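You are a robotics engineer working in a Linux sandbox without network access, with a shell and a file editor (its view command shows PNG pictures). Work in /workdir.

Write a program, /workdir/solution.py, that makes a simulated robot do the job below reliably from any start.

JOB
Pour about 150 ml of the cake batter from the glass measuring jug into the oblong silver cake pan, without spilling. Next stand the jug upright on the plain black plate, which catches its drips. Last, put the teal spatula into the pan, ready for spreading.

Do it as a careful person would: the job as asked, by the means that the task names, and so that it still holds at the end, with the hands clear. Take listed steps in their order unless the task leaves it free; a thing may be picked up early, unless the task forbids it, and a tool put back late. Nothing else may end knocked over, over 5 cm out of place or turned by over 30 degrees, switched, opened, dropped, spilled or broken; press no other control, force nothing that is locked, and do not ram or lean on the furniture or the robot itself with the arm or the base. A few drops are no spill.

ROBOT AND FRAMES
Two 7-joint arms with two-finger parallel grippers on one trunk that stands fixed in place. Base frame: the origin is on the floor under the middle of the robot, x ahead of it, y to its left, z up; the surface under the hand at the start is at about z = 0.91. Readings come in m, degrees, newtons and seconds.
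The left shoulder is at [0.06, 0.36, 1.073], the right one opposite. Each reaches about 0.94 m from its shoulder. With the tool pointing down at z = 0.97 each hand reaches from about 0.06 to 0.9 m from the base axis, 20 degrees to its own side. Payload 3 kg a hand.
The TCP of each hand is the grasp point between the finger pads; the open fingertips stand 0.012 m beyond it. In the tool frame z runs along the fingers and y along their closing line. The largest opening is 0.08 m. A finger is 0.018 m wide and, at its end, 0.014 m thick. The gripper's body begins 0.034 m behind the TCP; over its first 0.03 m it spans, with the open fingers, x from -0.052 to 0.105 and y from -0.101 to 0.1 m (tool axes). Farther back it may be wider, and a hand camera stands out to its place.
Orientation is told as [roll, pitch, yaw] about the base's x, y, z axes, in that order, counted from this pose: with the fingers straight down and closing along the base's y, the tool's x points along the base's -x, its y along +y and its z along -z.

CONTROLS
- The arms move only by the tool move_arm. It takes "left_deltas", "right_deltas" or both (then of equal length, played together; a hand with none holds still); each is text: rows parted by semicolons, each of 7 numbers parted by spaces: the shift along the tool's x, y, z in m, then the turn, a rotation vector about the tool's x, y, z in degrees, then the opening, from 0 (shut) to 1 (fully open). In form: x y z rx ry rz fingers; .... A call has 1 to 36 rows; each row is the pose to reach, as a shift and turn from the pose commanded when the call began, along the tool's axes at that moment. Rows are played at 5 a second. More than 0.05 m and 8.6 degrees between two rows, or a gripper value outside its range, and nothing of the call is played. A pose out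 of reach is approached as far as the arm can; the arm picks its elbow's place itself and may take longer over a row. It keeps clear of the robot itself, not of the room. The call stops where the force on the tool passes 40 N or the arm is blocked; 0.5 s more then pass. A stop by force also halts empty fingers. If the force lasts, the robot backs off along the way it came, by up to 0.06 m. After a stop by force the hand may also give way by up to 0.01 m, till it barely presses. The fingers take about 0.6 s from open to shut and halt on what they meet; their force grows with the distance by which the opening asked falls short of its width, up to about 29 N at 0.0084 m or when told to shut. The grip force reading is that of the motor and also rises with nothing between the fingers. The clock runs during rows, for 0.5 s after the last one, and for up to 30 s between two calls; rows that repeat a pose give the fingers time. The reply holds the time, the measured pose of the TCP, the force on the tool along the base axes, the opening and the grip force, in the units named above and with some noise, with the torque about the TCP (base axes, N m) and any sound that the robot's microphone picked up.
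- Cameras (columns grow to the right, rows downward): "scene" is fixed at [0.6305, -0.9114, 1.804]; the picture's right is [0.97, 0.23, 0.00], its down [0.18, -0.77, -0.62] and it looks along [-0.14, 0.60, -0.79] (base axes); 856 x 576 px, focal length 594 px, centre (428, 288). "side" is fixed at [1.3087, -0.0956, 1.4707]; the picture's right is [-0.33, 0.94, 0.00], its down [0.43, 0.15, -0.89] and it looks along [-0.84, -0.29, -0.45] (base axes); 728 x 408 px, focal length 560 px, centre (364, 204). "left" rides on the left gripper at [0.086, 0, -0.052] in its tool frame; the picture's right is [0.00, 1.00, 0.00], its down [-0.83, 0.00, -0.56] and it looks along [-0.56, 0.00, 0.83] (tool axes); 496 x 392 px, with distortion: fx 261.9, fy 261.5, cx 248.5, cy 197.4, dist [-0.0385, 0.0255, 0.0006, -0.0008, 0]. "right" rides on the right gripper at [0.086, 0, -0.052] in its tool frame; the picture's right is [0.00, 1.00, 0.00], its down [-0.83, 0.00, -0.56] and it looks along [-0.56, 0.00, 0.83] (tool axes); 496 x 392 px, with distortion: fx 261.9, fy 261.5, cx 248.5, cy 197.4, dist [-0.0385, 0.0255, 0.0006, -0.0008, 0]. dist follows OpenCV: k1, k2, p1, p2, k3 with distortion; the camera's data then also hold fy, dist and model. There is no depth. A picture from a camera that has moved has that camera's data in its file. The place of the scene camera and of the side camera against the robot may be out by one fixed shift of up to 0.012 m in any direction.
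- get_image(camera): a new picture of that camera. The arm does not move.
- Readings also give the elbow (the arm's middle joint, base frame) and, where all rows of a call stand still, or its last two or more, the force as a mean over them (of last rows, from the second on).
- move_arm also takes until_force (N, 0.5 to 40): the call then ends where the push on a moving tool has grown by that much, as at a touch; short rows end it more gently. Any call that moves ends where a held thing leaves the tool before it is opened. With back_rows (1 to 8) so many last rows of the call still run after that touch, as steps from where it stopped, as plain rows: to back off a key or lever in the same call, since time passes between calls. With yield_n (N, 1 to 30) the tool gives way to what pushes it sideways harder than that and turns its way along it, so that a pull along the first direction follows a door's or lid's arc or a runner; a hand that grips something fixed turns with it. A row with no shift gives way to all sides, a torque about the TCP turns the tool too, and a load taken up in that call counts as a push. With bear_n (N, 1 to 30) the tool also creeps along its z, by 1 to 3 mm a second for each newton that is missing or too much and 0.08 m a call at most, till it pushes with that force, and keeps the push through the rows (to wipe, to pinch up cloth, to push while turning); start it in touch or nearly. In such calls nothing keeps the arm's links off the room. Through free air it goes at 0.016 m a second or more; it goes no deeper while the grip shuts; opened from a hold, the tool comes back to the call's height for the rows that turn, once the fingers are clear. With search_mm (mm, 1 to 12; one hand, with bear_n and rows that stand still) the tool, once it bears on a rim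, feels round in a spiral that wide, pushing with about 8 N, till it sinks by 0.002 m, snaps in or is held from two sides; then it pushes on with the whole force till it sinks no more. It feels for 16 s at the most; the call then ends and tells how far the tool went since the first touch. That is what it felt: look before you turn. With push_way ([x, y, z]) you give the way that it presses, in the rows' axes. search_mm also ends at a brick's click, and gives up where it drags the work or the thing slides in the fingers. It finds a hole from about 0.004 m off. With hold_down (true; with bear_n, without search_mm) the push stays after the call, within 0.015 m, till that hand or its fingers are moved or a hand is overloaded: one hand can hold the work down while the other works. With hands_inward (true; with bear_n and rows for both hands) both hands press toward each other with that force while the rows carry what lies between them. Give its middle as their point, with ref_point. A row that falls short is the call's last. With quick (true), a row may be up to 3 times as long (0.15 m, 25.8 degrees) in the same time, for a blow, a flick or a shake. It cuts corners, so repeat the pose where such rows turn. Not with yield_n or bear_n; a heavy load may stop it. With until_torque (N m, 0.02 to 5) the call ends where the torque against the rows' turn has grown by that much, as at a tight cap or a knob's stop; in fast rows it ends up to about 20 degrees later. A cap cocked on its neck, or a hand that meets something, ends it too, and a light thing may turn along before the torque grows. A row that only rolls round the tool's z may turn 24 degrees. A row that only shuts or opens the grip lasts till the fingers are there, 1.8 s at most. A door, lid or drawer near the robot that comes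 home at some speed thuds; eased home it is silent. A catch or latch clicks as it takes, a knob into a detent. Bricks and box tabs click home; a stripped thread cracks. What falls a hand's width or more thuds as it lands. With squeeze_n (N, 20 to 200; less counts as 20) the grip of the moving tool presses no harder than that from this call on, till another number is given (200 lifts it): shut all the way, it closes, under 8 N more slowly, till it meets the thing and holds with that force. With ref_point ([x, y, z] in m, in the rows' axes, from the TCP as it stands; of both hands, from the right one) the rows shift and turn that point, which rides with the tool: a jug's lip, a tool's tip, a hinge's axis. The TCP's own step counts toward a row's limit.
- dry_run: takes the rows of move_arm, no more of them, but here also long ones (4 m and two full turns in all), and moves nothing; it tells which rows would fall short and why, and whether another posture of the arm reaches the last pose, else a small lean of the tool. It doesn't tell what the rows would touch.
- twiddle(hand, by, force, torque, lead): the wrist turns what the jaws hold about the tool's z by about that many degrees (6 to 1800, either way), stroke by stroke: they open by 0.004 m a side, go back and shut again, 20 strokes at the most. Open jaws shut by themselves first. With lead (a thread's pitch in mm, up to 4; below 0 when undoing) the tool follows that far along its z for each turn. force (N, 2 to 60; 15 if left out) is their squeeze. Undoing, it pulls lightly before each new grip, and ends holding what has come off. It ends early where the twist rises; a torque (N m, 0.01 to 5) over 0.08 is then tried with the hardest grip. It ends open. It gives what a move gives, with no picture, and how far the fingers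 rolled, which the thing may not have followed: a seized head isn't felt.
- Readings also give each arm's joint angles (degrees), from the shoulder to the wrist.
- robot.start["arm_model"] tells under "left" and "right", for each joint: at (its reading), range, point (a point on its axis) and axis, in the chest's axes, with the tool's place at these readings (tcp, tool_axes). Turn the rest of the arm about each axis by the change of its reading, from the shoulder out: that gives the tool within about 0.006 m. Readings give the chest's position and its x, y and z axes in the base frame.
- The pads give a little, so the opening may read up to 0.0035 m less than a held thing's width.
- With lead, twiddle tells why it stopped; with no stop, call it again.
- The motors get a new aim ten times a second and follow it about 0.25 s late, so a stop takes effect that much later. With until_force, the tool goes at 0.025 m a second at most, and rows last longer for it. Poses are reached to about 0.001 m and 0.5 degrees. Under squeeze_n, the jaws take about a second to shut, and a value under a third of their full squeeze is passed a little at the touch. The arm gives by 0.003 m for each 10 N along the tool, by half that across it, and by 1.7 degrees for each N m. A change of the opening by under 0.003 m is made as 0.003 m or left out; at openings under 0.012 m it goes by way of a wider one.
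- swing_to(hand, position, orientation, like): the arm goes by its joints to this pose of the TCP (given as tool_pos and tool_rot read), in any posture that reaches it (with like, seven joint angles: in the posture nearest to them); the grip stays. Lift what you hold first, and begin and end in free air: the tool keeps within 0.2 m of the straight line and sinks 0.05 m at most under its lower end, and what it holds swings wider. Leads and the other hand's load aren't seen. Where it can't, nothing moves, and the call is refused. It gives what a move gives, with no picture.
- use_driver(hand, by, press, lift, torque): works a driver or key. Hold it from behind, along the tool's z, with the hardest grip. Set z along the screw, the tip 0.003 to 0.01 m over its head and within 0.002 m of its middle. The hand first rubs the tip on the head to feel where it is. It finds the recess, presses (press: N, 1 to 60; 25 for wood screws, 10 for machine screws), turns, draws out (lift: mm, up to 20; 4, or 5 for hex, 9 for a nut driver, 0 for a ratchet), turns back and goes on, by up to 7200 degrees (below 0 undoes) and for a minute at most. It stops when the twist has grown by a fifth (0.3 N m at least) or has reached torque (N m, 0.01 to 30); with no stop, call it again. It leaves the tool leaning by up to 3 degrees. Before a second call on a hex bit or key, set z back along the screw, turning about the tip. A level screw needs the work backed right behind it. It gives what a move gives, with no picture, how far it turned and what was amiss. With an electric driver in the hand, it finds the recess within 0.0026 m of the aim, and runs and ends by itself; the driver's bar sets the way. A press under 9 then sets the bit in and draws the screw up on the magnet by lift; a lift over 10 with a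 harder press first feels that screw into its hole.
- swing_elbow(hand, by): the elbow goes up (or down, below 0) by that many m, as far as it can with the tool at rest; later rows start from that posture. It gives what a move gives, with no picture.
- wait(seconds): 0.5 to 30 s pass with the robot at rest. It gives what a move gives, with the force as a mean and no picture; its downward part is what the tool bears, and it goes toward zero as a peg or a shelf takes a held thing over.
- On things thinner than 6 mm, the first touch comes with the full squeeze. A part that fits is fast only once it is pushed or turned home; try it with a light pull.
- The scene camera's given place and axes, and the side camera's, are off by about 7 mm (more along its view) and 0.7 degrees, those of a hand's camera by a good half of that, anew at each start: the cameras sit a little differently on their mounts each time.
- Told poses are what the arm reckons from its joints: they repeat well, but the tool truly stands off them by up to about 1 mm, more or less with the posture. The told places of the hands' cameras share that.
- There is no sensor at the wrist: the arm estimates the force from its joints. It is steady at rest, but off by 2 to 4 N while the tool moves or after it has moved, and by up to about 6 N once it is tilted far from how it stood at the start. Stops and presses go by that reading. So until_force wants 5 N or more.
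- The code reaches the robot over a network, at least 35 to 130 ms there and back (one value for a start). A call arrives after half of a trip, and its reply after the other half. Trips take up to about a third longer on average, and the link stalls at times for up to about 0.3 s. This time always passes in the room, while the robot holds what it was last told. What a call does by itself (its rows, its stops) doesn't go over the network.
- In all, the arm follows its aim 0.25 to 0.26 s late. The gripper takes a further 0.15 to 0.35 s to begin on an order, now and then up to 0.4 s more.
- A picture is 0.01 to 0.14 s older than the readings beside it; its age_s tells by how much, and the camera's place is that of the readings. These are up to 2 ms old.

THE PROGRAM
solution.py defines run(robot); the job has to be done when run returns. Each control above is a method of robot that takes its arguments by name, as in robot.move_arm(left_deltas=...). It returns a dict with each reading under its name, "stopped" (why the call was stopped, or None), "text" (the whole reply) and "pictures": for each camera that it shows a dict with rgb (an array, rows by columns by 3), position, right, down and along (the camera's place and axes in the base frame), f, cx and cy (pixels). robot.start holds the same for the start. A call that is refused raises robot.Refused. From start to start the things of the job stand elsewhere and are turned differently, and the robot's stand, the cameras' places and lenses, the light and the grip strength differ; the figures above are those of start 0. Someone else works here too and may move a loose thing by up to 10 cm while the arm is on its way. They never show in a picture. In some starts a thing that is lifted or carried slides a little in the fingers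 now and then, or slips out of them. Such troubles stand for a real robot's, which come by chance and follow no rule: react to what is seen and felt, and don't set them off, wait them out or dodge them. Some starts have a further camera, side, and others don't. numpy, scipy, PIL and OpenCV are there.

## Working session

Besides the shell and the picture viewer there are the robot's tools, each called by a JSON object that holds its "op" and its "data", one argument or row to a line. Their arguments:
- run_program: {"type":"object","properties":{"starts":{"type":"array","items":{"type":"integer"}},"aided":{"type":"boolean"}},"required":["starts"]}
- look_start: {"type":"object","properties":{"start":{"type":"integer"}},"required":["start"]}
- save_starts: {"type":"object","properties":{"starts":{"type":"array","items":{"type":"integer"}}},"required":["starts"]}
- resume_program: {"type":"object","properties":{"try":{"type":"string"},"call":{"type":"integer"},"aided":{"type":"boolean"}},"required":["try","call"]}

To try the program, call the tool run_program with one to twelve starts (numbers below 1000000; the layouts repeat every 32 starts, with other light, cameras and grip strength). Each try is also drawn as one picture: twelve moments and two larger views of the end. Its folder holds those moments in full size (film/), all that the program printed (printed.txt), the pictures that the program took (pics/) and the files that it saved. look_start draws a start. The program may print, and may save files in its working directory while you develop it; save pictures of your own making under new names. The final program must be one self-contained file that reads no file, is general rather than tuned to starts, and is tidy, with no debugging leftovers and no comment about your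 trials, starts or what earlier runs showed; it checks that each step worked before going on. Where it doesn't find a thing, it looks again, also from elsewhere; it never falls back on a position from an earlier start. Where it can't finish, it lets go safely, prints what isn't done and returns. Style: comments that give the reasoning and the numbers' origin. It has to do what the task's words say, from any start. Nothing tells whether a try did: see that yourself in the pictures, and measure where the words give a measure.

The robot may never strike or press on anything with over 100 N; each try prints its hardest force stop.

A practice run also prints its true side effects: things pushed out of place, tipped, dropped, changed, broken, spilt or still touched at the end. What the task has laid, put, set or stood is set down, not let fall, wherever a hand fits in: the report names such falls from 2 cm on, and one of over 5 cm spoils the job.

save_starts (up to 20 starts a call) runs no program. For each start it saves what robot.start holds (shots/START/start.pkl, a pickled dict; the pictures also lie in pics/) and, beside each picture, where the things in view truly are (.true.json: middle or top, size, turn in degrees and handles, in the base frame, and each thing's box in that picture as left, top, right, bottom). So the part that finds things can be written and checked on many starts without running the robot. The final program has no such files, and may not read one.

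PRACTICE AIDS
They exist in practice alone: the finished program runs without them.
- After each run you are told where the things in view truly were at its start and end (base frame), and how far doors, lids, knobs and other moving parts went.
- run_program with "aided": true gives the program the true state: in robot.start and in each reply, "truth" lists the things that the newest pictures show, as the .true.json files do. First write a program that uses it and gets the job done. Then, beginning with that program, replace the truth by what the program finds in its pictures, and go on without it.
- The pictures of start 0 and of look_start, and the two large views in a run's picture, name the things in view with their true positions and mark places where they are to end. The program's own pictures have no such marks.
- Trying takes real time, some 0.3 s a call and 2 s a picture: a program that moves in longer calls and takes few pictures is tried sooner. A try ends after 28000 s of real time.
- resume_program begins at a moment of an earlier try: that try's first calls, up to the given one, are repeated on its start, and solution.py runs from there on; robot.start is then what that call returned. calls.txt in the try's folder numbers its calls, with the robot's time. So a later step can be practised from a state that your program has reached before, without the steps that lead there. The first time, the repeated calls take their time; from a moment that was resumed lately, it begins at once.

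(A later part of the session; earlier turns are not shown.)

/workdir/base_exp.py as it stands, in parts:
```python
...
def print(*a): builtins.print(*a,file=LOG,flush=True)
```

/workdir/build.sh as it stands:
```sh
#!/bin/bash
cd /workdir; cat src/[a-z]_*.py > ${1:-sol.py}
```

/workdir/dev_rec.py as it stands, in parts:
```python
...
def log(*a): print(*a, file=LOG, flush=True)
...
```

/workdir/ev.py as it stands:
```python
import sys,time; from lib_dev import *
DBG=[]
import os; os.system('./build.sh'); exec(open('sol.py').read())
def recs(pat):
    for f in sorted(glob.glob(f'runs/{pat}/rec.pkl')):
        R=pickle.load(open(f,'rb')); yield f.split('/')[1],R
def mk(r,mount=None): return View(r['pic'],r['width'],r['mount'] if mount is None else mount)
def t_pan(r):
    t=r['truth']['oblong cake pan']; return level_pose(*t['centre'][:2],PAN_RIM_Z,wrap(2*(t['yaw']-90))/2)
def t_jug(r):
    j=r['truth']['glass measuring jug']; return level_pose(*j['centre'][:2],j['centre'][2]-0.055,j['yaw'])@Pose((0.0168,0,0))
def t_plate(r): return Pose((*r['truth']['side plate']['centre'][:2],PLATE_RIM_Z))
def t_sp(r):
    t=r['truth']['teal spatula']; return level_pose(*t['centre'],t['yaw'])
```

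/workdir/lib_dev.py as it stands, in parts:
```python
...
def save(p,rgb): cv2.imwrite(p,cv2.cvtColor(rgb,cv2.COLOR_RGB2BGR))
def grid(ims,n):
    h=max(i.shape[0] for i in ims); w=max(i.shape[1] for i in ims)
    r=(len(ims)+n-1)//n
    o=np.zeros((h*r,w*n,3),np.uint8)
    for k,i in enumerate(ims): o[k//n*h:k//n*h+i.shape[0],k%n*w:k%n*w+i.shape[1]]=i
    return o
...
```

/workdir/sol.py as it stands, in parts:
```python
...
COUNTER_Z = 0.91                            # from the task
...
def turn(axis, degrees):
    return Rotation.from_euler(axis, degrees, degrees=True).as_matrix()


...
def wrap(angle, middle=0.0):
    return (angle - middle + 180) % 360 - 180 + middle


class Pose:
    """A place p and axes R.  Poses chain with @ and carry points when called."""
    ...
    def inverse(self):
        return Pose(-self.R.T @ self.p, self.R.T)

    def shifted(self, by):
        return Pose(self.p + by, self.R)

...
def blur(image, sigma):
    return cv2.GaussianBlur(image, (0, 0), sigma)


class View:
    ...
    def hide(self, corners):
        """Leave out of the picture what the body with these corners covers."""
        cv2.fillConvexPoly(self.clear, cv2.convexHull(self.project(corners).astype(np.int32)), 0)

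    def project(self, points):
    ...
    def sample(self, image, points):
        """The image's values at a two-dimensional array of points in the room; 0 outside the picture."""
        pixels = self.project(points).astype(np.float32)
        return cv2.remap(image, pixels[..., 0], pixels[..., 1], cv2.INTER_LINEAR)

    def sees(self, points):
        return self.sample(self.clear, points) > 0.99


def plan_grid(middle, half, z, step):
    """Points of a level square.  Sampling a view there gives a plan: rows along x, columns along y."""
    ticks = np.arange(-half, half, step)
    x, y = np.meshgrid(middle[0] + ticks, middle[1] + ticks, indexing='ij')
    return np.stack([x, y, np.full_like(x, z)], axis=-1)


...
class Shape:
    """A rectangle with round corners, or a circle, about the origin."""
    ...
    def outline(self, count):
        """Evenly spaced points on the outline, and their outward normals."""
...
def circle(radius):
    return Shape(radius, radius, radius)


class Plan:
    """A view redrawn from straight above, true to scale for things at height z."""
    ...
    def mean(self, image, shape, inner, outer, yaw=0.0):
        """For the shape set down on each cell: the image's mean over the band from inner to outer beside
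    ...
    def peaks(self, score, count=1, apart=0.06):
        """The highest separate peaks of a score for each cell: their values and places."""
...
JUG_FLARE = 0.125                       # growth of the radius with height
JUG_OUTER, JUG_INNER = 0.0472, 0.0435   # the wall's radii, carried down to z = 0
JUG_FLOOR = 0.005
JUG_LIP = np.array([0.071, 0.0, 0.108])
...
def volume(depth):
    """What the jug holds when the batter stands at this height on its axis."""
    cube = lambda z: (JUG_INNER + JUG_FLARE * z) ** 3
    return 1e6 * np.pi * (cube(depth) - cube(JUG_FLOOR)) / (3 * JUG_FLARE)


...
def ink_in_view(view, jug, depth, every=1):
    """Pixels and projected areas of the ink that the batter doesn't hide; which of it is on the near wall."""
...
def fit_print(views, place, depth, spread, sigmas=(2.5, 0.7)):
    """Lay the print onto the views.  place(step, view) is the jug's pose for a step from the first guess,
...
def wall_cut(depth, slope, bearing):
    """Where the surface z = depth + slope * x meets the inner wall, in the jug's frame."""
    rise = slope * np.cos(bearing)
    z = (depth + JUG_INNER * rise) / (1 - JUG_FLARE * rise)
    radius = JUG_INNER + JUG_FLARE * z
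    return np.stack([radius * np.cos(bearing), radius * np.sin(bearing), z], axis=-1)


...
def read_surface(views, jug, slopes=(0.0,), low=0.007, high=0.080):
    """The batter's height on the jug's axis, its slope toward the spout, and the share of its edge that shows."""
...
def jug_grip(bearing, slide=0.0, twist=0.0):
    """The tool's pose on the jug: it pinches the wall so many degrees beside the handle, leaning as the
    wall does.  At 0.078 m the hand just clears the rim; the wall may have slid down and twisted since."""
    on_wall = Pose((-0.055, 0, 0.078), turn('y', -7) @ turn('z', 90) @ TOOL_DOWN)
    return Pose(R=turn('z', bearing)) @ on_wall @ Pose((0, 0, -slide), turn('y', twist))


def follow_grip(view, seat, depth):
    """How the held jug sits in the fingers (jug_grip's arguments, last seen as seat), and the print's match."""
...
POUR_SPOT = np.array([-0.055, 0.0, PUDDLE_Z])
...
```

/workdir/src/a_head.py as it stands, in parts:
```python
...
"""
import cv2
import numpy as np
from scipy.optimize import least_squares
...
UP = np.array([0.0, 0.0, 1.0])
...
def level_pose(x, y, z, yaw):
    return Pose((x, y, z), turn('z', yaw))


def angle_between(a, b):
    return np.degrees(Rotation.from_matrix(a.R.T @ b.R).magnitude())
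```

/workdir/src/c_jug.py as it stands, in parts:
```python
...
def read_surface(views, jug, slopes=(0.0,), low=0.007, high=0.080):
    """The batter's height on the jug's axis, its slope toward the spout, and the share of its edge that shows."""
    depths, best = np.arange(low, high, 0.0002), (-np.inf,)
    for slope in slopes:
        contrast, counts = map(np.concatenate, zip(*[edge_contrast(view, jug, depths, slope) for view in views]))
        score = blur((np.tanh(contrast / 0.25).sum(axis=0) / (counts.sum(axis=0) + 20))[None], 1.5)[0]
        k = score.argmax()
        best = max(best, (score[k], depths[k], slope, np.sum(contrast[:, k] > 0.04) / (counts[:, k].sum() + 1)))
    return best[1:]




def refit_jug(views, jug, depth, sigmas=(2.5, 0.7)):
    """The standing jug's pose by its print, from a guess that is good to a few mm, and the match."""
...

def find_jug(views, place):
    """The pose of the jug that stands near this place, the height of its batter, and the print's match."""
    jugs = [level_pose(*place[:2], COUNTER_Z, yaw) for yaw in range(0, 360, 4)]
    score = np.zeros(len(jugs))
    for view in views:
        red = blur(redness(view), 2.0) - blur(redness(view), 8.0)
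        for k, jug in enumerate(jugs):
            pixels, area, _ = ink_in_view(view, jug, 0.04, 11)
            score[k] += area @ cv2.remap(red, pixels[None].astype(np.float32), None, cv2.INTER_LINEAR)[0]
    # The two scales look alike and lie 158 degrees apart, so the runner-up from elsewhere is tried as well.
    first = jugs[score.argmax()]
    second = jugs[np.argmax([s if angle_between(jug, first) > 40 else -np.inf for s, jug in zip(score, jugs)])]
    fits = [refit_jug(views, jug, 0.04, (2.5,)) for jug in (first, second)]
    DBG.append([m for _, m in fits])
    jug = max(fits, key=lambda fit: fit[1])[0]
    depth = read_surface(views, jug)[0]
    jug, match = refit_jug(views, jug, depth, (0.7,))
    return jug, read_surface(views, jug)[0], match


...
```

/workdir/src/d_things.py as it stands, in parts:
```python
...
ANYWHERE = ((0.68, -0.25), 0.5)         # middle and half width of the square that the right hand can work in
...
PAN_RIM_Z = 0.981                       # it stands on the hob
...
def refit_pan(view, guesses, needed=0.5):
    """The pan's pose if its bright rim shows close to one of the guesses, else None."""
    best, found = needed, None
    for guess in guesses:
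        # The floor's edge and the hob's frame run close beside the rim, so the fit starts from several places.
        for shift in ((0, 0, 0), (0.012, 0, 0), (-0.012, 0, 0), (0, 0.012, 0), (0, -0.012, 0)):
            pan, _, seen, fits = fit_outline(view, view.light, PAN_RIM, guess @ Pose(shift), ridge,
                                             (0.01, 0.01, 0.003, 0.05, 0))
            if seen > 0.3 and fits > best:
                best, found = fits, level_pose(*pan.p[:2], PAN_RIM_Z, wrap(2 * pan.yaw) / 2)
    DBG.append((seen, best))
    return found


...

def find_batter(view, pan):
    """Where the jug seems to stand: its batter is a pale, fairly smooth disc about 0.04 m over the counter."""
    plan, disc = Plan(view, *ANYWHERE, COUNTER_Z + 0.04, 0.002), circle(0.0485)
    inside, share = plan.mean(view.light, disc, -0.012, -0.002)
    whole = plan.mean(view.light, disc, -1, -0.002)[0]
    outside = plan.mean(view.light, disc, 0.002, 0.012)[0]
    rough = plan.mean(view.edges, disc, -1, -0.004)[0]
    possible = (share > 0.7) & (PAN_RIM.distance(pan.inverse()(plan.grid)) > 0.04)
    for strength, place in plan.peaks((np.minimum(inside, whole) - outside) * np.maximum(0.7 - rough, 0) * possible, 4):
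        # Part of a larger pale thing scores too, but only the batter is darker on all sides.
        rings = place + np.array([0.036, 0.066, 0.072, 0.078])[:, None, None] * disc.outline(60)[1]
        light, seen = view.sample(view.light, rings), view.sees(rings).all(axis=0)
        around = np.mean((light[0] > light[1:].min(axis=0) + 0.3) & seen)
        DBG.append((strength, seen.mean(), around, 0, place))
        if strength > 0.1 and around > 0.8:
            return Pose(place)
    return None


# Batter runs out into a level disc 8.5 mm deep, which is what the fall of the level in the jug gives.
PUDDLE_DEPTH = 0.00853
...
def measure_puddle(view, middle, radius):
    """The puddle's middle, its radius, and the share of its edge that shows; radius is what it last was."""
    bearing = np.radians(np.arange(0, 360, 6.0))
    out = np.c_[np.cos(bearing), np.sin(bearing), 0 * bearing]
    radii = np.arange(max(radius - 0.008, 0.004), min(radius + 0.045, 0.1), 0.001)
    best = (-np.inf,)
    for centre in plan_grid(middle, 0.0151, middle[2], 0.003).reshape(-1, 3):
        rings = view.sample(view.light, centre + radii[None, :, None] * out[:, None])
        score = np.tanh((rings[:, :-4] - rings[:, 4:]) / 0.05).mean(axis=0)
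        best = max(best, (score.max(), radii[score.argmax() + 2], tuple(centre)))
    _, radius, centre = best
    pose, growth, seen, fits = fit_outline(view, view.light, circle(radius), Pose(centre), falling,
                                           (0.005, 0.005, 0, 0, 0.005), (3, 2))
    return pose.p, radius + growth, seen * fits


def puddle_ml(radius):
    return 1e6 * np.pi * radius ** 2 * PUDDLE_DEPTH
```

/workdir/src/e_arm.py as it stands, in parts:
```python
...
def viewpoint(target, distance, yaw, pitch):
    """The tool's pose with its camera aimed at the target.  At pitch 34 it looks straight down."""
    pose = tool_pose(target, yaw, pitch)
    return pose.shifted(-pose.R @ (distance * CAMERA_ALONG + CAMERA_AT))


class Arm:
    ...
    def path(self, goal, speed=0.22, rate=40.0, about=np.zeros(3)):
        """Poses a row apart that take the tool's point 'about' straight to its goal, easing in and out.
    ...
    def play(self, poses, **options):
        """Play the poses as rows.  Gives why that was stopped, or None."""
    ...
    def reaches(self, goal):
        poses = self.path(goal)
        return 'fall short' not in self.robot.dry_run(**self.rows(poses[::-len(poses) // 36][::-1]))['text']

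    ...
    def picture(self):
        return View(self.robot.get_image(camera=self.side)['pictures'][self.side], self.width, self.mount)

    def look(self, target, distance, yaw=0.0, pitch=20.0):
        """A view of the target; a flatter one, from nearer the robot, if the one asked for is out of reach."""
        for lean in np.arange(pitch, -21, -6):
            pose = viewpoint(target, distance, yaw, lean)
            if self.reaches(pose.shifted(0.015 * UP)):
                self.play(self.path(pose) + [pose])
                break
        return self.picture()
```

```bash
cd /workdir; python3 - <<'EOF'
s=open('src/d_things.py').read()
new='''# The spatula's frame: origin in its middle, x toward the blade.  It is 0.311 m long and 0.011 m thick.
BLADE, BLADE_MIDDLE = Shape(0.043, 0.029, 0.008), np.array([0.113, 0.0, 0.0])
SPATULA_ENDS = [(0.155, 0, 0), (-0.155, 0, 0)]
SPATULA_Z = 0.005                       # of its middle, over what it lies on


def spatula_edges():
    """Points and outward normals on the sides of the handle, and on the clean half of the blade's outline."""
    x = np.tile(np.arange(-0.14, 0.066, 0.008), 2)
    normals = np.outer(np.repeat((-1, 1), len(x) // 2), (0, 1, 0))
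    half = np.interp(x, (-0.14, -0.1, 0.0, 0.03, 0.06), (0.0125, 0.012, 0.008, 0.007, 0.009))
    points, outward = BLADE.outline(90)
    clean = (points[:, 0] < 0.005) & (np.abs(points[:, 1]) > 0.003)
    return ((np.outer(x, (1, 0, 0)) + half[:, None] * normals, normals),
            (points[clean] + BLADE_MIDDLE, outward[clean]))


def spatula_colours(view):
    """How much like the handle's wood and like the blade's teal each pixel is, from 0 to 1."""
    red, green, blue = np.moveaxis(blur(view.rgb, 0.7) / np.median(view.grey), 2, 0)
    return np.clip((red - blue) / 1.2, 0, 1), np.clip(((green + blue) / 2 - red) / 0.7 + 0.2, 0, 1)


def refit_spatula(view, guess, yaws=np.arange(-6, 6.1, 1), reach=0.008):
    """The spatula's pose near a guess, and the colour steps across the handle's and the blade's edges."""
    shifts = plan_grid((0, 0), reach, 0, reach / 8).reshape(-1, 1, 3)
    colours, edges, best = spatula_colours(view), spatula_edges(), (-np.inf,)
    for yaw in yaws:
        pose = guess @ Pose(BLADE_MIDDLE, turn('z', yaw)) @ Pose(-BLADE_MIDDLE)
        steps = []
        for colour, (points, normals) in zip(colours, edges):
            inner, outer = (pose(points + way * normals) + shifts for way in (-0.003, 0.003))
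            seen = view.sees(inner) & view.sees(outer)
            step = (view.sample(colour, inner) - view.sample(colour, outer)) * seen
            steps.append(step.sum(axis=1) / np.maximum(seen.sum(axis=1), 12))
        k = np.argmax(sum(steps))
        if sum(steps)[k] > best[0]:
            best = sum(steps)[k], pose.shifted(shifts[k, 0]), steps[0][k], steps[1][k]
    DBG.append(best[2:])
    return best[1] if min(best[2:]) > 0.0 else None


def find_spatula(view, ground=COUNTER_Z):
    """The blade is the one teal patch; the handle runs out from it in some direction."""
    plan, teal = Plan(view, *ANYWHERE, ground + SPATULA_Z, 0.003), spatula_colours(view)[1]
    inside, outside = (plan.mean(teal, circle(0.03), *band)[0] for band in ((-1, 0), (0.02, 0.035)))
    score, place = plan.peaks(inside - outside)[0]
    DBG.append((score,))
    rough = refit_spatula(view, Pose(place - BLADE_MIDDLE), np.arange(0, 360, 3), 0.024)
    return rough and refit_spatula(view, rough)


# Batter runs out into a level disc'''
s=s.replace("# Batter runs out into a level disc",new)
open('src/d_things.py','w').write(s)
EOF
cat > e7.py <<'EOF'
from ev import *
def err(p,T):
    if p is None: return ' none         '
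    return '%4.1f %4.1f %4.1f'%(*(1000*T.inverse()(p((0.025,0,0)))[:2]-(25,0)),wrap(p.yaw-T.yaw))
def d(k=-1): return '(%.2f %.2f)'%DBG[k]
for name,R in recs('019*'):
    I=[i for i,r in enumerate(R) if r['tag'].startswith('lay_spatula')]; T=t_sp(R[0]); out=name[4:].ljust(8)
    t0=time.process_time()
    for i in (I[1],I[2]):
        DBG.clear(); p=find_spatula(mk(R[i])); out+='| %.2f '%DBG[0]+err(p,T)+d()
    out+=' t%.1f'%(time.process_time()-t0)
    for i in (I[3],I[4]):
        q=refit_spatula(mk(R[i]),p); out+='| '+err(q,T)+d()
    r=R[I[-1]]; DBG.clear(); q=find_spatula(mk(r),0.927); out+='| %.2f '%DBG[0]+err(q,t_sp(r))+d()
    print(out)
    out=' '*8
    for i in (I[1],I[2],I[-1]):
        v=mk(R[i]); v.hide(t_sp(R[i])([(x,y,0) for x in (-.16,.165) for y in (-.035,.035)])); DBG.clear(); p=find_spatula(v); out+='| false %.2f '%DBG[0]+d()
    print(out)
EOF
python3 e7.py
```

```text
start0  | 0.90  2.0  1.5 -1.0(0.46 0.89)| 0.90  1.1 -1.5 -1.0(0.55 0.97) t1.3|  0.1 -1.5 -1.0(0.59 0.91)|  1.1 -2.5 -1.0(0.64 0.94)| 0.88  0.5 -0.6 -0.0(0.48 0.86)
        | false 0.22 (0.02 0.09)| false 0.17 (0.00 0.38)| false 0.44 (-0.01 0.29)
start1  | 0.92  1.3 -2.0 -0.0(0.46 0.92)| 0.89  2.3 -1.4 -1.0(0.54 0.97) t1.3|  0.3 -0.5 -1.0(0.56 1.00)|  2.3 -1.4 -1.0(0.59 1.00)| 0.90  1.9  0.7  0.0(0.47 0.91)
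        | false 0.21 (0.14 0.07)| false 0.13 (0.04 0.12)| false 0.25 (0.20 0.01)
start10 | 0.91 -1.0  1.5 -1.0(0.47 0.91)| 0.91  1.1 -0.5 -1.0(0.49 0.98) t1.2| -0.9 -0.5 -1.0(0.54 0.97)|  1.1 -0.5 -1.0(0.62 1.00)| 0.90  0.5  0.9  0.0(0.45 0.87)
        | false 0.31 (0.00 0.23)| false 0.12 (0.00 0.23)| false 0.27 (0.17 0.02)
start12 | 0.91  2.0  1.5 -1.0(0.49 0.89)| 0.91  1.1 -1.5 -1.0(0.54 0.97) t1.3|  0.1 -1.5 -1.0(0.58 0.97)|  none         (0.65 0.00)| 0.89  1.0 -1.7 -1.0(0.48 0.89)
        | false 0.26 (0.00 0.24)| false 0.11 (0.00 0.17)| false 0.22 (0.17 0.02)
start13 | 0.91  0.0  2.5 -1.0(0.46 0.93)| 0.91  2.0  0.0  0.0(0.50 0.97) t1.2|  1.0 -0.0  0.0(0.57 0.93)|  none         (0.62 0.00)| 0.89  1.2  0.2  0.0(0.48 0.89)
        | false 0.20 (0.00 0.21)| false 0.15 (0.00 0.41)| false 0.23 (0.14 0.04)
start2  | 0.87  1.0  0.0 -0.0(0.49 0.94)| 0.90  1.0  0.0 -0.0(0.58 0.99) t1.4| -0.0  0.0 -0.0(0.60 0.99)| -0.0  0.0 -0.0(0.59 0.93)| 0.89 -0.3  0.7  0.0(0.44 0.86)
        | false 0.15 (0.16 0.04)| false 0.14 (0.00 0.16)| false 0.29 (0.18 0.00)
start3  | 0.91  2.0  0.5 -1.0(0.52 0.93)| 0.91  1.0  0.5 -1.0(0.55 0.99) t1.3|  1.1 -0.5 -1.0(0.59 0.96)| -0.9 -0.5 -1.0(0.63 0.87)| 0.90  2.2 -0.6  0.0(0.51 0.94)
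        | false 0.27 (0.13 0.07)| false 0.14 (0.00 0.34)| false 0.28 (0.00 0.29)
start5  | 0.90 -1.0  0.5 -1.0(0.48 0.91)| 0.91 -0.9 -0.5 -1.0(0.52 0.97) t1.3| -1.9 -0.5 -1.0(0.56 0.96)|  0.1 -0.5 -1.0(0.62 1.00)| 0.90 -1.7  1.1  0.0(0.45 0.90)
        | false 0.18 (0.01 0.14)| false 0.13 (0.00 0.24)| false 0.28 (0.03 0.14)
start6  | 0.90 -1.1  5.0 -0.0(0.48 0.91)| 0.91  2.0  2.0 -0.0(0.50 0.99) t1.4|  1.0  2.0 -0.0(0.55 0.95)|  none         (0.62 0.00)| 0.89  2.4  0.0  1.0(0.47 0.88)
        | false 0.25 (0.00 0.23)| false 0.13 (0.00 0.29)| false 0.21 (0.15 -0.00)
start7  | 0.72 -0.9  1.4 -1.0(0.42 0.75)| 0.67  0.2 -0.5 -1.0(0.63 0.73) t1.2| -0.8 -0.6 -1.0(0.55 0.73)| -1.9 -0.1  0.0(0.56 0.75)| 0.50 -1.0 -0.7  0.0(0.49 0.49)
        | false 0.33 (0.00 0.35)| false 0.56 (0.20 0.07)| false 0.41 (0.00 0.24)
```

```bash
cd /workdir; cat > e8.py <<'EOF'
from ev import *
for name,R in recs('01[89]*'):
    out=name[4:].ljust(8); seat=None
    for r in R:
        if 'grip' not in r: continue
        if seat is None: seat=np.array([34*np.sign(r['grip'][0]),0,0.])
        v=mk(r); s,m=follow_grip(v,seat,r['depth'])
        if m>0.4: seat=s
        held=Pose(*r['tool'])@jug_grip(34*np.sign(seat[0])).inverse(); t=r['truth']['glass measuring jug']
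        out+='|%.2f %3.0f %4.1f(%2.0f) %4.1f'%(m,s[0],s[1]*1000,-1000*(held.inverse()(t['centre'])[2]-0.055),s[2])
    print(out)
EOF
python3 e8.py
```

```text
Traceback (most recent call last):
  File "/workdir/e8.py", line 6, in <module>
    if seat is None: seat=np.array([34*np.sign(r['grip'][0]),0,0.])
                          ~~~~~~~~^^^^^^^^^^^^^^^^^^^^^^^^^^^^^^^^^
ValueError: setting an array element with a sequence. The requested array has an inhomogeneous shape after 1 dimensions. The detected shape was (3,) + inhomogeneous part.
```

```bash
cd /workdir; sed -i "s/01\[89\]\*/019*/" e8.py; python3 e8.py
```

```text
start0  |0.68 -33 -0.1( 0)  0.1|0.72 -33  0.2(-0) -0.1|0.64 -33  0.2(-0)  0.3|0.64 -33 -0.1( 0)  0.0|0.75 -33 -0.1( 0) -0.1|0.73 -33 -0.1( 1) -0.1
start1  |0.70 -33  3.6( 1) -0.2|0.69 -33  4.4( 2) -0.1|0.65 -33  4.8( 2)  0.0|0.66 -33  2.7( 1) -0.0|0.73 -33  2.8( 2) -0.0|0.75 -33  2.8( 1) -0.0|0.75 -33  2.9( 1) -0.0
start10 |0.74 -34  1.9( 1)  0.8|0.51 -35  2.4( 1)  0.9|0.71 -35  2.4( 1)  1.1|0.71 -34  1.8( 2)  0.9|0.78 -34  1.7( 0)  0.9|0.79 -34  1.7( 1)  0.9|0.79 -35  1.8( 1)  0.8
start12 |0.65 -33 -0.1( 0) -0.5|0.71 -33 -0.1( 0) -0.4|0.69 -33 -0.0( 1) -0.8|0.73 -33 -0.2( 0) -0.7|0.78 -33 -0.3( 0) -0.5|0.78 -33 -0.3( 0) -0.3|0.79 -33 -0.3( 0) -0.4
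start13 |0.79 -32 -4.2(-1) -0.8|0.79 -32 -4.1(-0) -1.2|0.70 -32 -4.0(-0) -1.2|0.75 -32 -3.9(-0) -1.3|0.77 -33 -3.9(-0) -1.3|0.76 -33 -3.9( 1) -1.3
start2  |0.66 -35  3.5( 1)  0.5|0.72 -35  3.6( 1)  0.9|0.73 -34  3.5( 2)  1.3|0.63 -34  3.5( 1)  1.2|0.62 -34  3.5( 1)  1.0|0.76 -34  3.5( 2)  1.0|0.75 -34  3.5( 2)  1.0|0.75 -35  3.5( 2)  0.9
start3  |0.68 -34  3.8(-1)  0.3|0.69 -34  4.7( 0)  0.2|0.62 -34  5.2( 0)  0.6|0.67 -34  2.6( 0)  2.8|0.75 -34  2.7(-0)  3.0|0.76 -34  2.7(-0)  3.1|0.76 -34  2.9( 0)  3.0
start5  |0.33  33  0.1(-0) -0.2|0.34  33  0.6(-1) -1.1|0.37  34 -1.0(-1)  0.9|0.36  34 -1.1(-1)  0.9|0.38  33  1.0(-1) -1.5|0.39  33  1.0(-0) -1.4
start6  |0.80 -32 -4.4(-1) -1.1|0.83 -33 -4.1( 0) -1.3|0.78 -33 -4.0( 1) -1.1|0.78 -32 -4.0( 0) -1.1|0.73 -32 -4.6(-0) -1.0|0.78 -33 -4.4(-0) -1.7|0.79 -33 -4.5(-0) -1.4|0.78 -33 -4.6( 1) -1.2
start7  |0.66 -34  2.8( 0)  0.1|0.72 -34  3.6( 0)  0.5|0.60 -34  4.2( 1)  0.5|0.67 -34  2.2( 1)  0.3|0.75 -34  2.4(-0)  0.4|0.75 -33  2.3( 0)  0.5|0.76 -33  2.3( 1)  0.5
```

```bash
cd /workdir; cat > t14.py <<'EOF'
from ev import *
ims=[]
for pat in ('019_start5','019_start7'):
  for name,R in recs(pat):
    H=[r for r in R if 'grip' in r]
    for r in (H[0],H[-2]):
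        v=mk(r); s,m=follow_grip(v,np.array([34*np.sign(r['grip'][0]),0,0.]),r['depth'])
        jug=v.tool@jug_grip(*s).inverse(); px,area,near=ink_in_view(v,jug,r['depth'],5)
        im=r['pic']['rgb'].copy(); ims.append(im.copy())
        for p,a,n in zip(px,area,near):
            if a>0 and 0<=p[0]<496 and 0<=p[1]<392: im[int(p[1]),int(p[0])]=(0,255,0) if n else (0,255,255)
        ims.append(im)
save('pics/v.png',grid(ims,4))
EOF
python3 t14.py; grep -h "^grip" runs/018*/log.txt runs/019*/log.txt
```

```text
grip [-0.048  0.027  0.078] tool yaw 128.0
grip [-0.048 -0.027  0.078] tool yaw -63.000000000000014
grip [-0.048  0.027  0.078] tool yaw 150.0
grip [-0.048  0.027  0.078] tool yaw 113.0
grip [-0.046  0.031  0.078] tool yaw -40.00000000000003
grip [-0.046  0.031  0.078] tool yaw -27.000000000000014
grip [-0.046  0.031  0.078] tool yaw -96.00000000000006
grip [-0.046  0.031  0.078] tool yaw 12.999999999999972
grip [-0.046  0.031  0.078] tool yaw 71.0
grip [-0.046  0.031  0.078] tool yaw 161.0
grip [-0.046  0.031  0.078] tool yaw -35.00000000000003
grip [-0.046 -0.031  0.078] tool yaw -1.0
grip [-0.046  0.031  0.078] tool yaw 161.0
grip [-0.046  0.031  0.078] tool yaw -33.00000000000003
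```

View /workdir/pics/v.png

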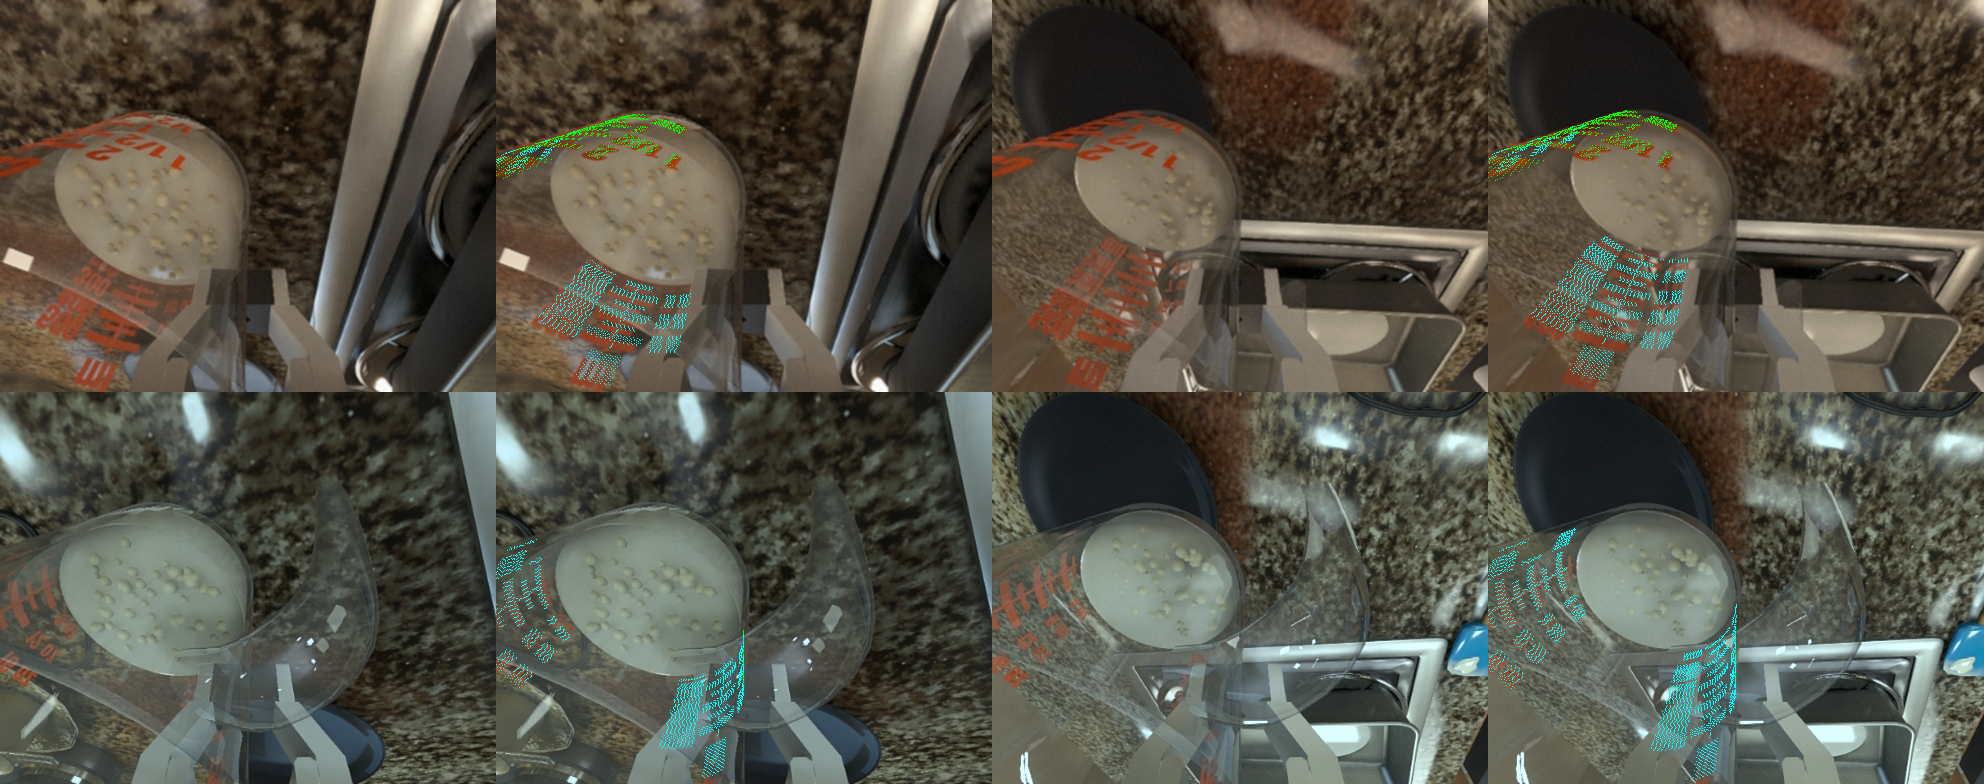

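```bash
cd /workdir; cat > t15.py <<'EOF'
from ev import *
import re
def spill_tilt(ml):
    grid=np.concatenate([plan_grid((0,0),0.06,z,0.003).reshape(-1,3) for z in np.arange(JUG_FLOOR+0.0015,JUG_LIP[2],0.003)])
    cells=JUG_LIP-grid[np.hypot(grid[:,0],grid[:,1])<JUG_INNER+JUG_FLARE*grid[:,2]]
    angles=np.sort(np.degrees(np.arctan2(cells[:,2],cells[:,0])))[::-1]
    return angles[int(np.clip(ml/0.027,0,len(angles)-1))]
print([(v,round(spill_tilt(v),1)) for v in (0,10,25,50,80,100,150,200,230,270,300,350)])
V0={'0':246,'1':270,'10':260,'12':245,'13':286,'2':243,'3':224,'5':237,'6':254,'7':223}
for s,v0 in V0.items():
    rows=[list(map(float,re.match(r'pour t (\S+) tilt (\S+) r (\S+) share (\S+) V (\S+) flow (\S+)',l).groups())) for l in open(f'runs/019_start{s}/log.txt') if l.startswith('pour t')]
    ex=[t-spill_tilt(v0-V) for _,t,_,_,V,_ in rows]
    print(s,'max excess %.1f'%max(ex),'at V',rows[int(np.argmax(ex))][4],'end %.1f'%ex[-1],'tilt',rows[-1][1],'mid',np.round(ex[-14::3],1),'max flow',max(r[5] for r in rows))
EOF
python3 t15.py
```

```text
[(0, np.float64(74.8)), (10, np.float64(69.3)), (25, np.float64(65.9)), (50, np.float64(61.7)), (80, np.float64(58.2)), (100, np.float64(56.0)), (150, np.float64(51.3)), (200, np.float64(47.6)), (230, np.float64(45.3)), (270, np.float64(43.0)), (300, np.float64(41.1)), (350, np.float64(37.8))]
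0 max excess 15.7 at V 122.0 end 12.4 tilt 68.5 mid [13.1 14.7 15.  15.5 13.2] max flow 14.2
1 max excess 14.2 at V 84.6 end 11.9 tilt 65.8 mid [13.5 13.4 12.1 12.  11.9] max flow 12.9
10 max excess 14.1 at V 90.9 end 11.7 tilt 66.4 mid [13.3 13.7 13.2 12.7 12. ] max flow 12.3
12 max excess 16.8 at V 118.8 end 12.8 tilt 68.9 mid [14.3 14.7 15.8 16.6 13.8] max flow 12.4
13 max excess 15.7 at V 78.0 end 13.6 tilt 66.0 mid [15.1 14.7 14.4 14.8 14. ] max flow 13.9
2 max excess 13.9 at V 120.8 end 10.7 tilt 66.9 mid [13.8 12.5 13.7 13.2 10.9] max flow 14.3
3 max excess 13.9 at V 80.1 end 11.0 tilt 69.6 mid [13.9 12.8 13.5 13.2 11.5] max flow 13.6
5 max excess 16.1 at V 119.7 end 12.1 tilt 69.1 mid [14.9 14.2 15.9 15.3 12.8] max flow 13.8
6 max excess 15.8 at V 124.1 end 13.8 tilt 69.2 mid [14.3 15.5 15.4 15.8 14.5] max flow 11.9
7 max excess 15.3 at V 119.9 end 11.9 tilt 70.5 mid [14.2 13.9 15.1 14.9 12.5] max flow 12.4
```

```bash
cd /workdir; cp -r src src_old19; python3 - <<'EOF'
import re
s=open('src/d_things.py').read()
s=s.replace("""    DBG.append(best[2:])
    return best[1] if min(best[2:]) > 0.0 else None
""","""    DBG.append(best[2:])
    return best[1] if min(best[2:]) > 0.2 else None
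""")
a=s.index("def refit_spatula"); b=s.index("# Batter runs out")
s=s[:a]+'''def refit_spatula(view, guess, yaws=np.arange(-6, 6.1, 1), reach=0.008):
    """The spatula's pose if the colour steps at its handle's and blade's edges show near the guess, else None."""
    shifts = plan_grid((0, 0), reach, 0, reach / 8).reshape(-1, 1, 3)
    colours, edges, fits = spatula_colours(view), spatula_edges(), []
    for yaw in yaws:
        pose, steps = guess @ Pose(BLADE_MIDDLE, turn('z', yaw)) @ Pose(-BLADE_MIDDLE), []
        for colour, (points, normals) in zip(colours, edges):
            inner, outer = (pose(points + way * normals) + shifts for way in (-0.003, 0.003))
            seen = view.sees(inner) & view.sees(outer)
            step = (view.sample(colour, inner) - view.sample(colour, outer)) * seen
            steps.append(step.sum(axis=1) / np.maximum(seen.sum(axis=1), 12))
        k = np.argmax(sum(steps))
        fits.append((np.array(steps)[:, k], pose.shifted(shifts[k, 0])))
    steps, pose = max(fits, key=lambda fit: fit[0].sum())
    DBG.append(tuple(steps))
    return pose if steps.min() > 0.2 else None


def find_spatula(view, ground=COUNTER_Z):
    """The blade is a teal patch, and the handle runs out from it in some direction."""
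    plan, teal = Plan(view, *ANYWHERE, ground + SPATULA_Z, 0.003), spatula_colours(view)[1]
    inside, outside = (plan.mean(teal, circle(0.03), *band)[0] for band in ((-1, 0), (0.02, 0.035)))
    for _, place in plan.peaks(inside - outside, 3):
        rough = refit_spatula(view, Pose(place - BLADE_MIDDLE), np.arange(0, 360, 3), 0.024)
        if rough is not None:
            return refit_spatula(view, rough)
    return None


'''+s[b:]
s=s.replace('''def find_batter(view, pan):
    """Where the jug seems to stand: its batter is a pale, fairly smooth disc about 0.04 m over the counter."""
    plan, disc = Plan(view, *ANYWHERE, COUNTER_Z + 0.04, 0.002), circle(0.0485)
''','''def find_batter(view, pan, depth):
    """Where the jug seems to stand: from afar its batter is a pale, fairly smooth disc."""
    plan, disc = Plan(view, *ANYWHERE, COUNTER_Z + depth, 0.002), circle(JUG_INNER + JUG_FLARE * depth)
''')
s=s.replace("""    radii = np.arange(max(radius - 0.008, 0.004), min(radius + 0.045, 0.1), 0.001)
""","""    radii = np.arange(max(radius - 0.008, 0.004), min(np.hypot(radius, 0.07), 0.1), 0.001)
""")
open('src/d_things.py','w').write(s)

s=open('src/c_jug.py').read()
s=s.replace('''def find_jug(views, place):
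    """The pose of the jug that stands near this place, the height of its batter, and the print's match."""
    jugs = [level_pose(*place[:2], COUNTER_Z, yaw) for yaw in range(0, 360, 4)]''','''def find_jug(views, place, depth):
    """The jug's pose, its batter's height and the print's match, from rough ideas of the first two."""
    jugs = [level_pose(*place, yaw) for yaw in range(0, 360, 4)]''')
s=s.replace("ink_in_view(view, jug, 0.04, 11)","ink_in_view(view, jug, depth, 11)").replace("refit_jug(views, jug, 0.04, (2.5,))","refit_jug(views, jug, depth, (2.5,))")
s=s.replace("    return best[1:]\n\n\n\n\n","    return best[1:]\n\n\n")
open('src/c_jug.py','w').write(s)

s=open('src/e_arm.py').read()
a=s.index("    def look(self")
s=s[:a]+'''    def look(self, target, distance, yaw=0.0, pitch=20.0):
        """A view of the target.  Where the one asked for is out of reach, a flatter or a farther one."""
        for farther, lean in product((0, 0.05, 0.1), np.arange(pitch, -21, -6)):
            pose = viewpoint(target, distance + farther, yaw, lean)
            if self.reaches(pose.shifted(0.015 * UP)):
                self.play(self.path(pose) + [pose])
                break
        return self.picture()
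'''
open('src/e_arm.py','w').write(s)
s=open('src/a_head.py').read()
s=s.replace("import cv2\n","from itertools import product\n\nimport cv2\n")
s+='''

def apart(a, b):
    """How far two poses' places lie from each other, seen from above."""
    return np.linalg.norm((a.p - b.p)[:2])
''' if False else ''
s=s.replace('''def angle_between(a, b):
    return np.degrees(Rotation.from_matrix(a.R.T @ b.R).magnitude())
''','''def angle_between(a, b):
    return np.degrees(Rotation.from_matrix(a.R.T @ b.R).magnitude())


def apart(a, b):
    """The distance of two poses, seen from above."""
    return np.linalg.norm((a.p - b.p)[:2])
''')
open('src/a_head.py','w').write(s)
EOF
cat > e9.py <<'EOF'
from ev import *
for name,R in recs('01[89]*'):
    L=[r for r in R if r['side']=='left']; P=t_pan(L[0]); v=mk(L[0]); pan=refit_pan(v,[P],0.5) or P
    middle,radius=pan(POUR_SPOT),0.; out=[]; t0=time.process_time()
    for r in L:
        m,rr,share=measure_puddle(mk(r),middle,radius)
        ok=share>0.6 and rr>0.008
        if ok: middle,radius=m,rr
        out.append('%.0f'%puddle_ml(rr) if ok else '(%.0f:%.1f)'%(rr*1000,share))
    blind=[measure_puddle(mk(r),pan(POUR_SPOT),0.) for r in L[10:24:4]]
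    print(name[4:],' '.join(out[:12]),'...',out[-1],'bad later',sum('(' in o for o in out[12:]),'t %.2f'%((time.process_time()-t0)/len(L)),['%.0f/%s'%(puddle_ml(b[1]),o) for b,o in zip(blind,out[10:24:4])])
EOF
python3 e9.py
```

```text
start11 (6:0.1) (6:0.1) (7:0.1) (7:0.0) (5:0.2) (8:0.2) (3:1.0) 3 13 26 35 42 ... 158 bad later 0 t 0.06 ['35/35', '61/61', '92/92', '117/117']
start4 (71:0.1) (70:0.1) (71:0.1) (70:0.1) (68:0.1) (69:0.0) (72:0.1) 5 21 34 43 47 ... 149 bad later 0 t 0.07 ['43/43', '56/56', '86/86', '113/113']
start8 (62:0.1) (8:0.0) (67:0.1) (5:0.0) (69:0.1) (3:1.0) 4 15 29 40 46 51 ... 152 bad later 0 t 0.06 ['46/46', '66/66', '104/104', '123/123']
start9 (67:0.0) (65:0.1) (66:0.1) (68:0.1) (70:0.0) (67:0.0) (69:0.0) (3:1.0) 7 18 30 40 ... 157 bad later 0 t 0.06 ['30/30', '56/56', '88/88', '115/115']
start0 (10:0.0) (7:0.0) (4:0.0) (7:0.0) (8:0.0) (5:0.0) (4:1.0) 7 20 34 42 47 ... 145 bad later 0 t 0.06 ['42/42', '64/64', '100/100', '122/122']
start1 (9:0.0) (5:0.0) (9:0.0) (3:0.0) (11:0.0) (7:0.9) 13 27 41 50 56 61 ... 156 bad later 0 t 0.06 ['56/56', '89/89', '126/126', '141/143']
start10 (5:0.0) (5:0.0) (4:0.0) (7:0.0) (5:0.0) (7:1.0) 10 21 33 43 49 54 ... 151 bad later 0 t 0.05 ['49/49', '73/73', '107/107', '129/129']
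start12 (71:0.1) (8:0.0) (8:0.0) (68:0.0) (8:0.1) (64:0.0) (10:0.0) 5 16 30 38 44 ... 149 bad later 0 t 0.06 ['38/38', '65/65', '99/99', '123/123']
start13 (72:0.1) (67:0.1) (70:0.0) (68:0.0) (69:0.0) (3:1.0) 7 21 35 44 50 55 ... 155 bad later 0 t 0.07 ['50/50', '79/79', '115/115', '134/134']
start2 (4:0.0) (10:0.0) (58:0.1) (56:0.0) (6:0.0) (5:0.0) 5 15 27 38 45 49 ... 145 bad later 0 t 0.06 ['45/45', '61/61', '95/95', '116/116']
start3 (7:0.0) (6:0.0) (68:0.0) (4:0.0) (9:0.0) (5:0.0) (3:1.0) 7 19 32 40 47 ... 154 bad later 0 t 0.06 ['40/40', '62/62', '98/98', '120/120']
start5 (7:0.0) (66:0.1) (6:0.0) (67:0.0) (69:0.1) (69:0.1) (3:1.0) 5 14 27 37 43 ... 147 bad later 0 t 0.06 ['37/37', '54/54', '88/88', '110/110']
start6 (7:0.2) (5:0.0) (6:0.1) (5:0.0) (7:0.1) (8:0.1) (7:0.7) 7 20 32 41 47 ... 149 bad later 0 t 0.06 ['41/41', '67/67', '104/104', '126/126']
start7 (7:0.0) (7:0.0) (7:0.0) (5:0.0) (7:0.0) (14:0.0) (8:0.0) 4 13 25 37 44 ... 154 bad later 0 t 0.06 ['37/37', '60/60', '97/97', '121/121']
```

```bash
cd /workdir; python3 - <<'EOF'
s=open('src/d_things.py').read()
s=s.replace("min(np.hypot(radius, 0.07), 0.1), 0.001)","0.1, 0.001)")
s=s.replace("level_pose(*pan.p[:2], PAN_RIM_Z, wrap(2 * pan.yaw) / 2)","level_pose(*pan.p, wrap(2 * pan.yaw) / 2)")
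open('src/d_things.py','w').write(s)
EOF
cat > e9.py <<'EOF'
from ev import *
for name,R in recs('01[89]*'):
    L=[r for r in R if r['side']=='left']; P=t_pan(L[0]); out=name[4:].ljust(8)
    for r in (L[0],L[-1]):
        DBG.clear(); pan=refit_pan(mk(r),[P],0.5); m,rr,share=measure_puddle(mk(L[-1]),pan(POUR_SPOT),0)
        out+='| left pan %s fits %.2f V %.1f '%((1000*(pan.p-P.p)).round(),DBG[-1][1],puddle_ml(rr))
    r=[r for r in R if r['tag']=='lay_spatula']
    if r:
        r=r[0]; pan=refit_pan(mk(r),[P],0.5); m,rr,share=measure_puddle(mk(r),pan(POUR_SPOT),0)
        out+='| right pan %s V %.1f share %.2f'%((1000*(pan.p-P.p)).round(),puddle_ml(rr),share)
    I=[i for i,r in enumerate(R) if r['tag'].endswith('measure_jug')][:4]; mount=R[I[-1]+1]['mount']
    d0=read_surface([mk(R[i],mount) for i in I],t_jug(R[I[0]]))[0]
    E=[r for r in R if r['tag']=='stand_jug'][-2:]
    if E:
        d1=read_surface([mk(r) for r in E],t_jug(E[-1]))[0]; out+=' | jug %.0f-%.0f=%.0f'%(volume(d0),volume(d1),volume(d0)-volume(d1))
    print(out)
EOF
python3 e9.py
```

```text
start11 | left pan [  8.   3. -15.] fits 0.83 V 173.6 | left pan [  8.   2. -16.] fits 0.83 V 174.8 | right pan [2. 2. 2.] V 173.1 share 1.00 | jug 233-93=140
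start4  | left pan [ 1. -2. -1.] fits 0.82 V 151.3 | left pan [ 1. -3. -2.] fits 0.74 V 151.8 | right pan [ 2.  1. -1.] V 151.7 share 0.95 | jug 235-114=120
start8  | left pan [5. 2. 0.] fits 0.80 V 152.3 | left pan [4. 2. 0.] fits 0.86 V 152.2 | right pan [-0.  2.  2.] V 151.6 share 1.00 | jug 248-117=131
start9  | left pan [-5.  5.  4.] fits 0.82 V 152.4 | left pan [-5.  5.  4.] fits 0.88 V 152.9 | right pan [-1.  1.  6.] V 152.7 share 0.99 | jug 232-96=136
start0  | left pan [ 2. -3. -6.] fits 0.79 V 151.8 | left pan [ 3. -3. -6.] fits 0.75 V 152.0 | right pan [0. 1. 3.] V 149.4 share 1.00 | jug 248-119=129
start1  | left pan [-7.  3.  6.] fits 0.83 V 148.8 | left pan [-7.  3.  6.] fits 0.86 V 148.9 | right pan [-1.  1.  0.] V 148.0 share 1.00 | jug 267-135=133
start10 | left pan [ 5. -0. -0.] fits 0.88 V 151.4 | left pan [ 5. -1. -1.] fits 0.84 V 151.9 | right pan [-0.  0.  2.] V 152.0 share 1.00 | jug 255-131=125
start12 | left pan [-9. -6. -2.] fits 0.82 V 151.2 | left pan [-9. -6. -2.] fits 0.87 V 151.2 | right pan [0. 1. 3.] V 150.4 share 1.00 | jug 251-116=135
start13 | left pan [-1.  1.  2.] fits 0.81 V 151.9 | left pan [-1.  1.  2.] fits 0.81 V 152.1 | right pan [0. 0. 5.] V 152.6 share 1.00 | jug 289-156=133
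start2  | left pan [ 2. -5. -6.] fits 0.87 V 151.0 | left pan [ 2. -5. -6.] fits 0.85 V 151.4 | right pan [ 1.  1. -0.] V 151.3 share 0.97 | jug 242-110=132
start3  | left pan [ 3. -4.  2.] fits 0.88 V 152.0 | left pan [ 3. -4.  1.] fits 0.82 V 152.6 | right pan [-1.  2. -1.] V 150.9 share 0.98 | jug 223-93=130
start5  | left pan [ 0. -4. -7.] fits 0.81 V 151.5 | left pan [ 1. -5. -8.] fits 0.81 V 152.3 | right pan [ 1. -0.  3.] V 150.3 share 1.00 | jug 237-114=123
start6  | left pan [-1.  3. -4.] fits 0.80 V 153.5 | left pan [-1.  3. -5.] fits 0.80 V 153.8 | right pan [-2.  1.  5.] V 153.2 share 0.99 | jug 245-116=129
start7  | left pan [-3.  3.  1.] fits 0.83 V 152.8 | left pan [-3.  3.  1.] fits 0.82 V 153.1 | right pan [-0.  1.  1.] V 151.2 share 1.00 | jug 221-93=128
```

```bash
cd /workdir; cat > e10.py <<'EOF'
from ev import *
def fit(V,T,depth):
    place=lambda step,view=None: level_pose(*(T.p+step[:3]),T.yaw+step[3])
    step,m=fit_print(V,place,depth,(0.003,0.003,0.003,3)); J=place(step)
    return J,m,read_surface(V,J),step
ims=[]
for name,R in recs('019*'):
    I=[i for i,r in enumerate(R) if r['tag'].endswith('measure_jug')][:4]; mount=R[I[-1]+1]['mount']
    V0=[mk(R[i],mount) for i in I]; J0,m0,(d0,_,s0),st0=fit(V0,t_jug(R[I[0]]),0.04)
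    E=[r for r in R if r['tag']=='stand_jug'][-2:]; T=t_jug(E[-1]); V1=[mk(r) for r in E]
    J1,m1,(d1,_,s1),st1=fit(V1,T,0.02)
    each=[fit([v],T,0.02)[2][0]*1000 for v in V1]
    H=[r for r in R if 'grip' in r]; hh=[]
    for r in (H[1],H[-2]):
        v=mk(r); hh.append(read_surface([v],v.tool@jug_grip(*r['grip']).inverse())[0])
    print(name[4:].ljust(8),'T z %.4f'%T.p[2],'dz %.1f %.1f'%(st0[2]*1000,st1[2]*1000),'m %.2f %.2f'%(m0,m1),'share %.2f %.2f'%(s0,s1),'d %.1f %.1f'%(d0*1000,d1*1000),np.round(each,1),'V %.0f-%.0f=%.0f'%(volume(d0),volume(d1),volume(d0)-volume(d1)),'in hand %.0f-%.0f=%.0f'%(volume(hh[0]),volume(hh[1]),volume(hh[0])-volume(hh[1])))
    if len(ims)<8:
      for v,J,d in ((V0[2],J0,d0),(V1[1],J1,d1)):
        c=v.project(J((0,0,0.04))).astype(int); im=cv2.resize(np.clip(v.rgb*1.4,0,255).astype(np.uint8)[c[1]-70:c[1]+70,c[0]-70:c[0]+70],None,fx=3.5,fy=3.5,interpolation=cv2.INTER_CUBIC)
        for p in v.project(J(wall_cut(d,0,np.radians(np.arange(0,360,12.))))): cv2.circle(im,tuple(((p-c+70+0.5)*3.5).astype(int)),1,(0,255,0),-1)
        ims.append(im)
save('pics/v.png',grid(ims,4))
EOF
python3 e10.py; grep -c . runs/018_start11/log.txt; grep -v "^pour t\|hold t" runs/018_start11/log.txt | cut -c1-200 | head -20
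```

```text
start0   T z 0.9160 dz 1.8 1.9 m 0.58 0.70 share 0.98 0.99 d 40.0 20.6 [22.8 20.2] V 236-100=136 in hand 229-100=129
start1   T z 0.9160 dz 0.6 0.6 m 0.64 0.77 share 0.99 0.99 d 44.0 25.6 [26.6 25.2] V 266-134=132 in hand 264-136=128
start10  T z 0.9160 dz 0.5 2.4 m 0.59 0.75 share 0.95 0.94 d 42.8 22.8 [24.  22.2] V 257-114=142 in hand 251-120=131
start12  T z 0.9160 dz 1.6 2.7 m 0.61 0.74 share 0.98 0.98 d 40.0 20.4 [21.6 19.8] V 236-98=138 in hand 232-98=133
start13  T z 0.9160 dz 2.0 3.1 m 0.59 0.66 share 0.97 0.99 d 45.0 25.4 [26.6 24.8] V 273-132=141 in hand 269-139=130
start2   T z 0.9160 dz -0.1 0.7 m 0.67 0.75 share 0.99 0.93 d 41.0 20.8 [21.4 20. ] V 243-101=142 in hand 240-110=130
start3   T z 0.9160 dz -0.2 -0.7 m 0.60 0.78 share 0.99 0.98 d 38.6 19.4 [20.4 19. ] V 226-92=134 in hand 221-93=128
start5   T z 0.9160 dz 1.5 2.8 m 0.51 0.71 share 0.99 0.96 d 39.0 20.0 [20.  20.2] V 229-96=133 in hand 240-104=137
start6   T z 0.9160 dz 1.2 2.4 m 0.51 0.63 share 0.98 0.99 d 41.4 21.2 [22.8 21. ] V 246-104=143 in hand 239-108=131
start7   T z 0.9160 dz 0.6 0.9 m 0.59 0.78 share 0.99 0.99 d 37.6 18.4 [19.6 18. ] V 218-85=133 in hand 215-88=128
50
grip [-0.048  0.027  0.078] tool yaw 128.0
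final r 74.6 share 0.97 V 149.2
short 0 0
  touch [-0.0006 -0.0004 -0.0128] False
jug set [ 0.77040621 -0.44248425  0.90497571] 0.2069861546466911
spatula width 0.0128
  STOP right 143.7 stopped in row 13 (right hand): the force on the tool changed by as much as was asked; the commanded pose now lies on the row's line, as far along as the tool got {'until_force': 5}
  touch [-0.0002  0.0006  0.0017] True
spatula set [ 0.62030447 -0.12983751  0.9327    ] [0.4, 0.4, 0.6]
```

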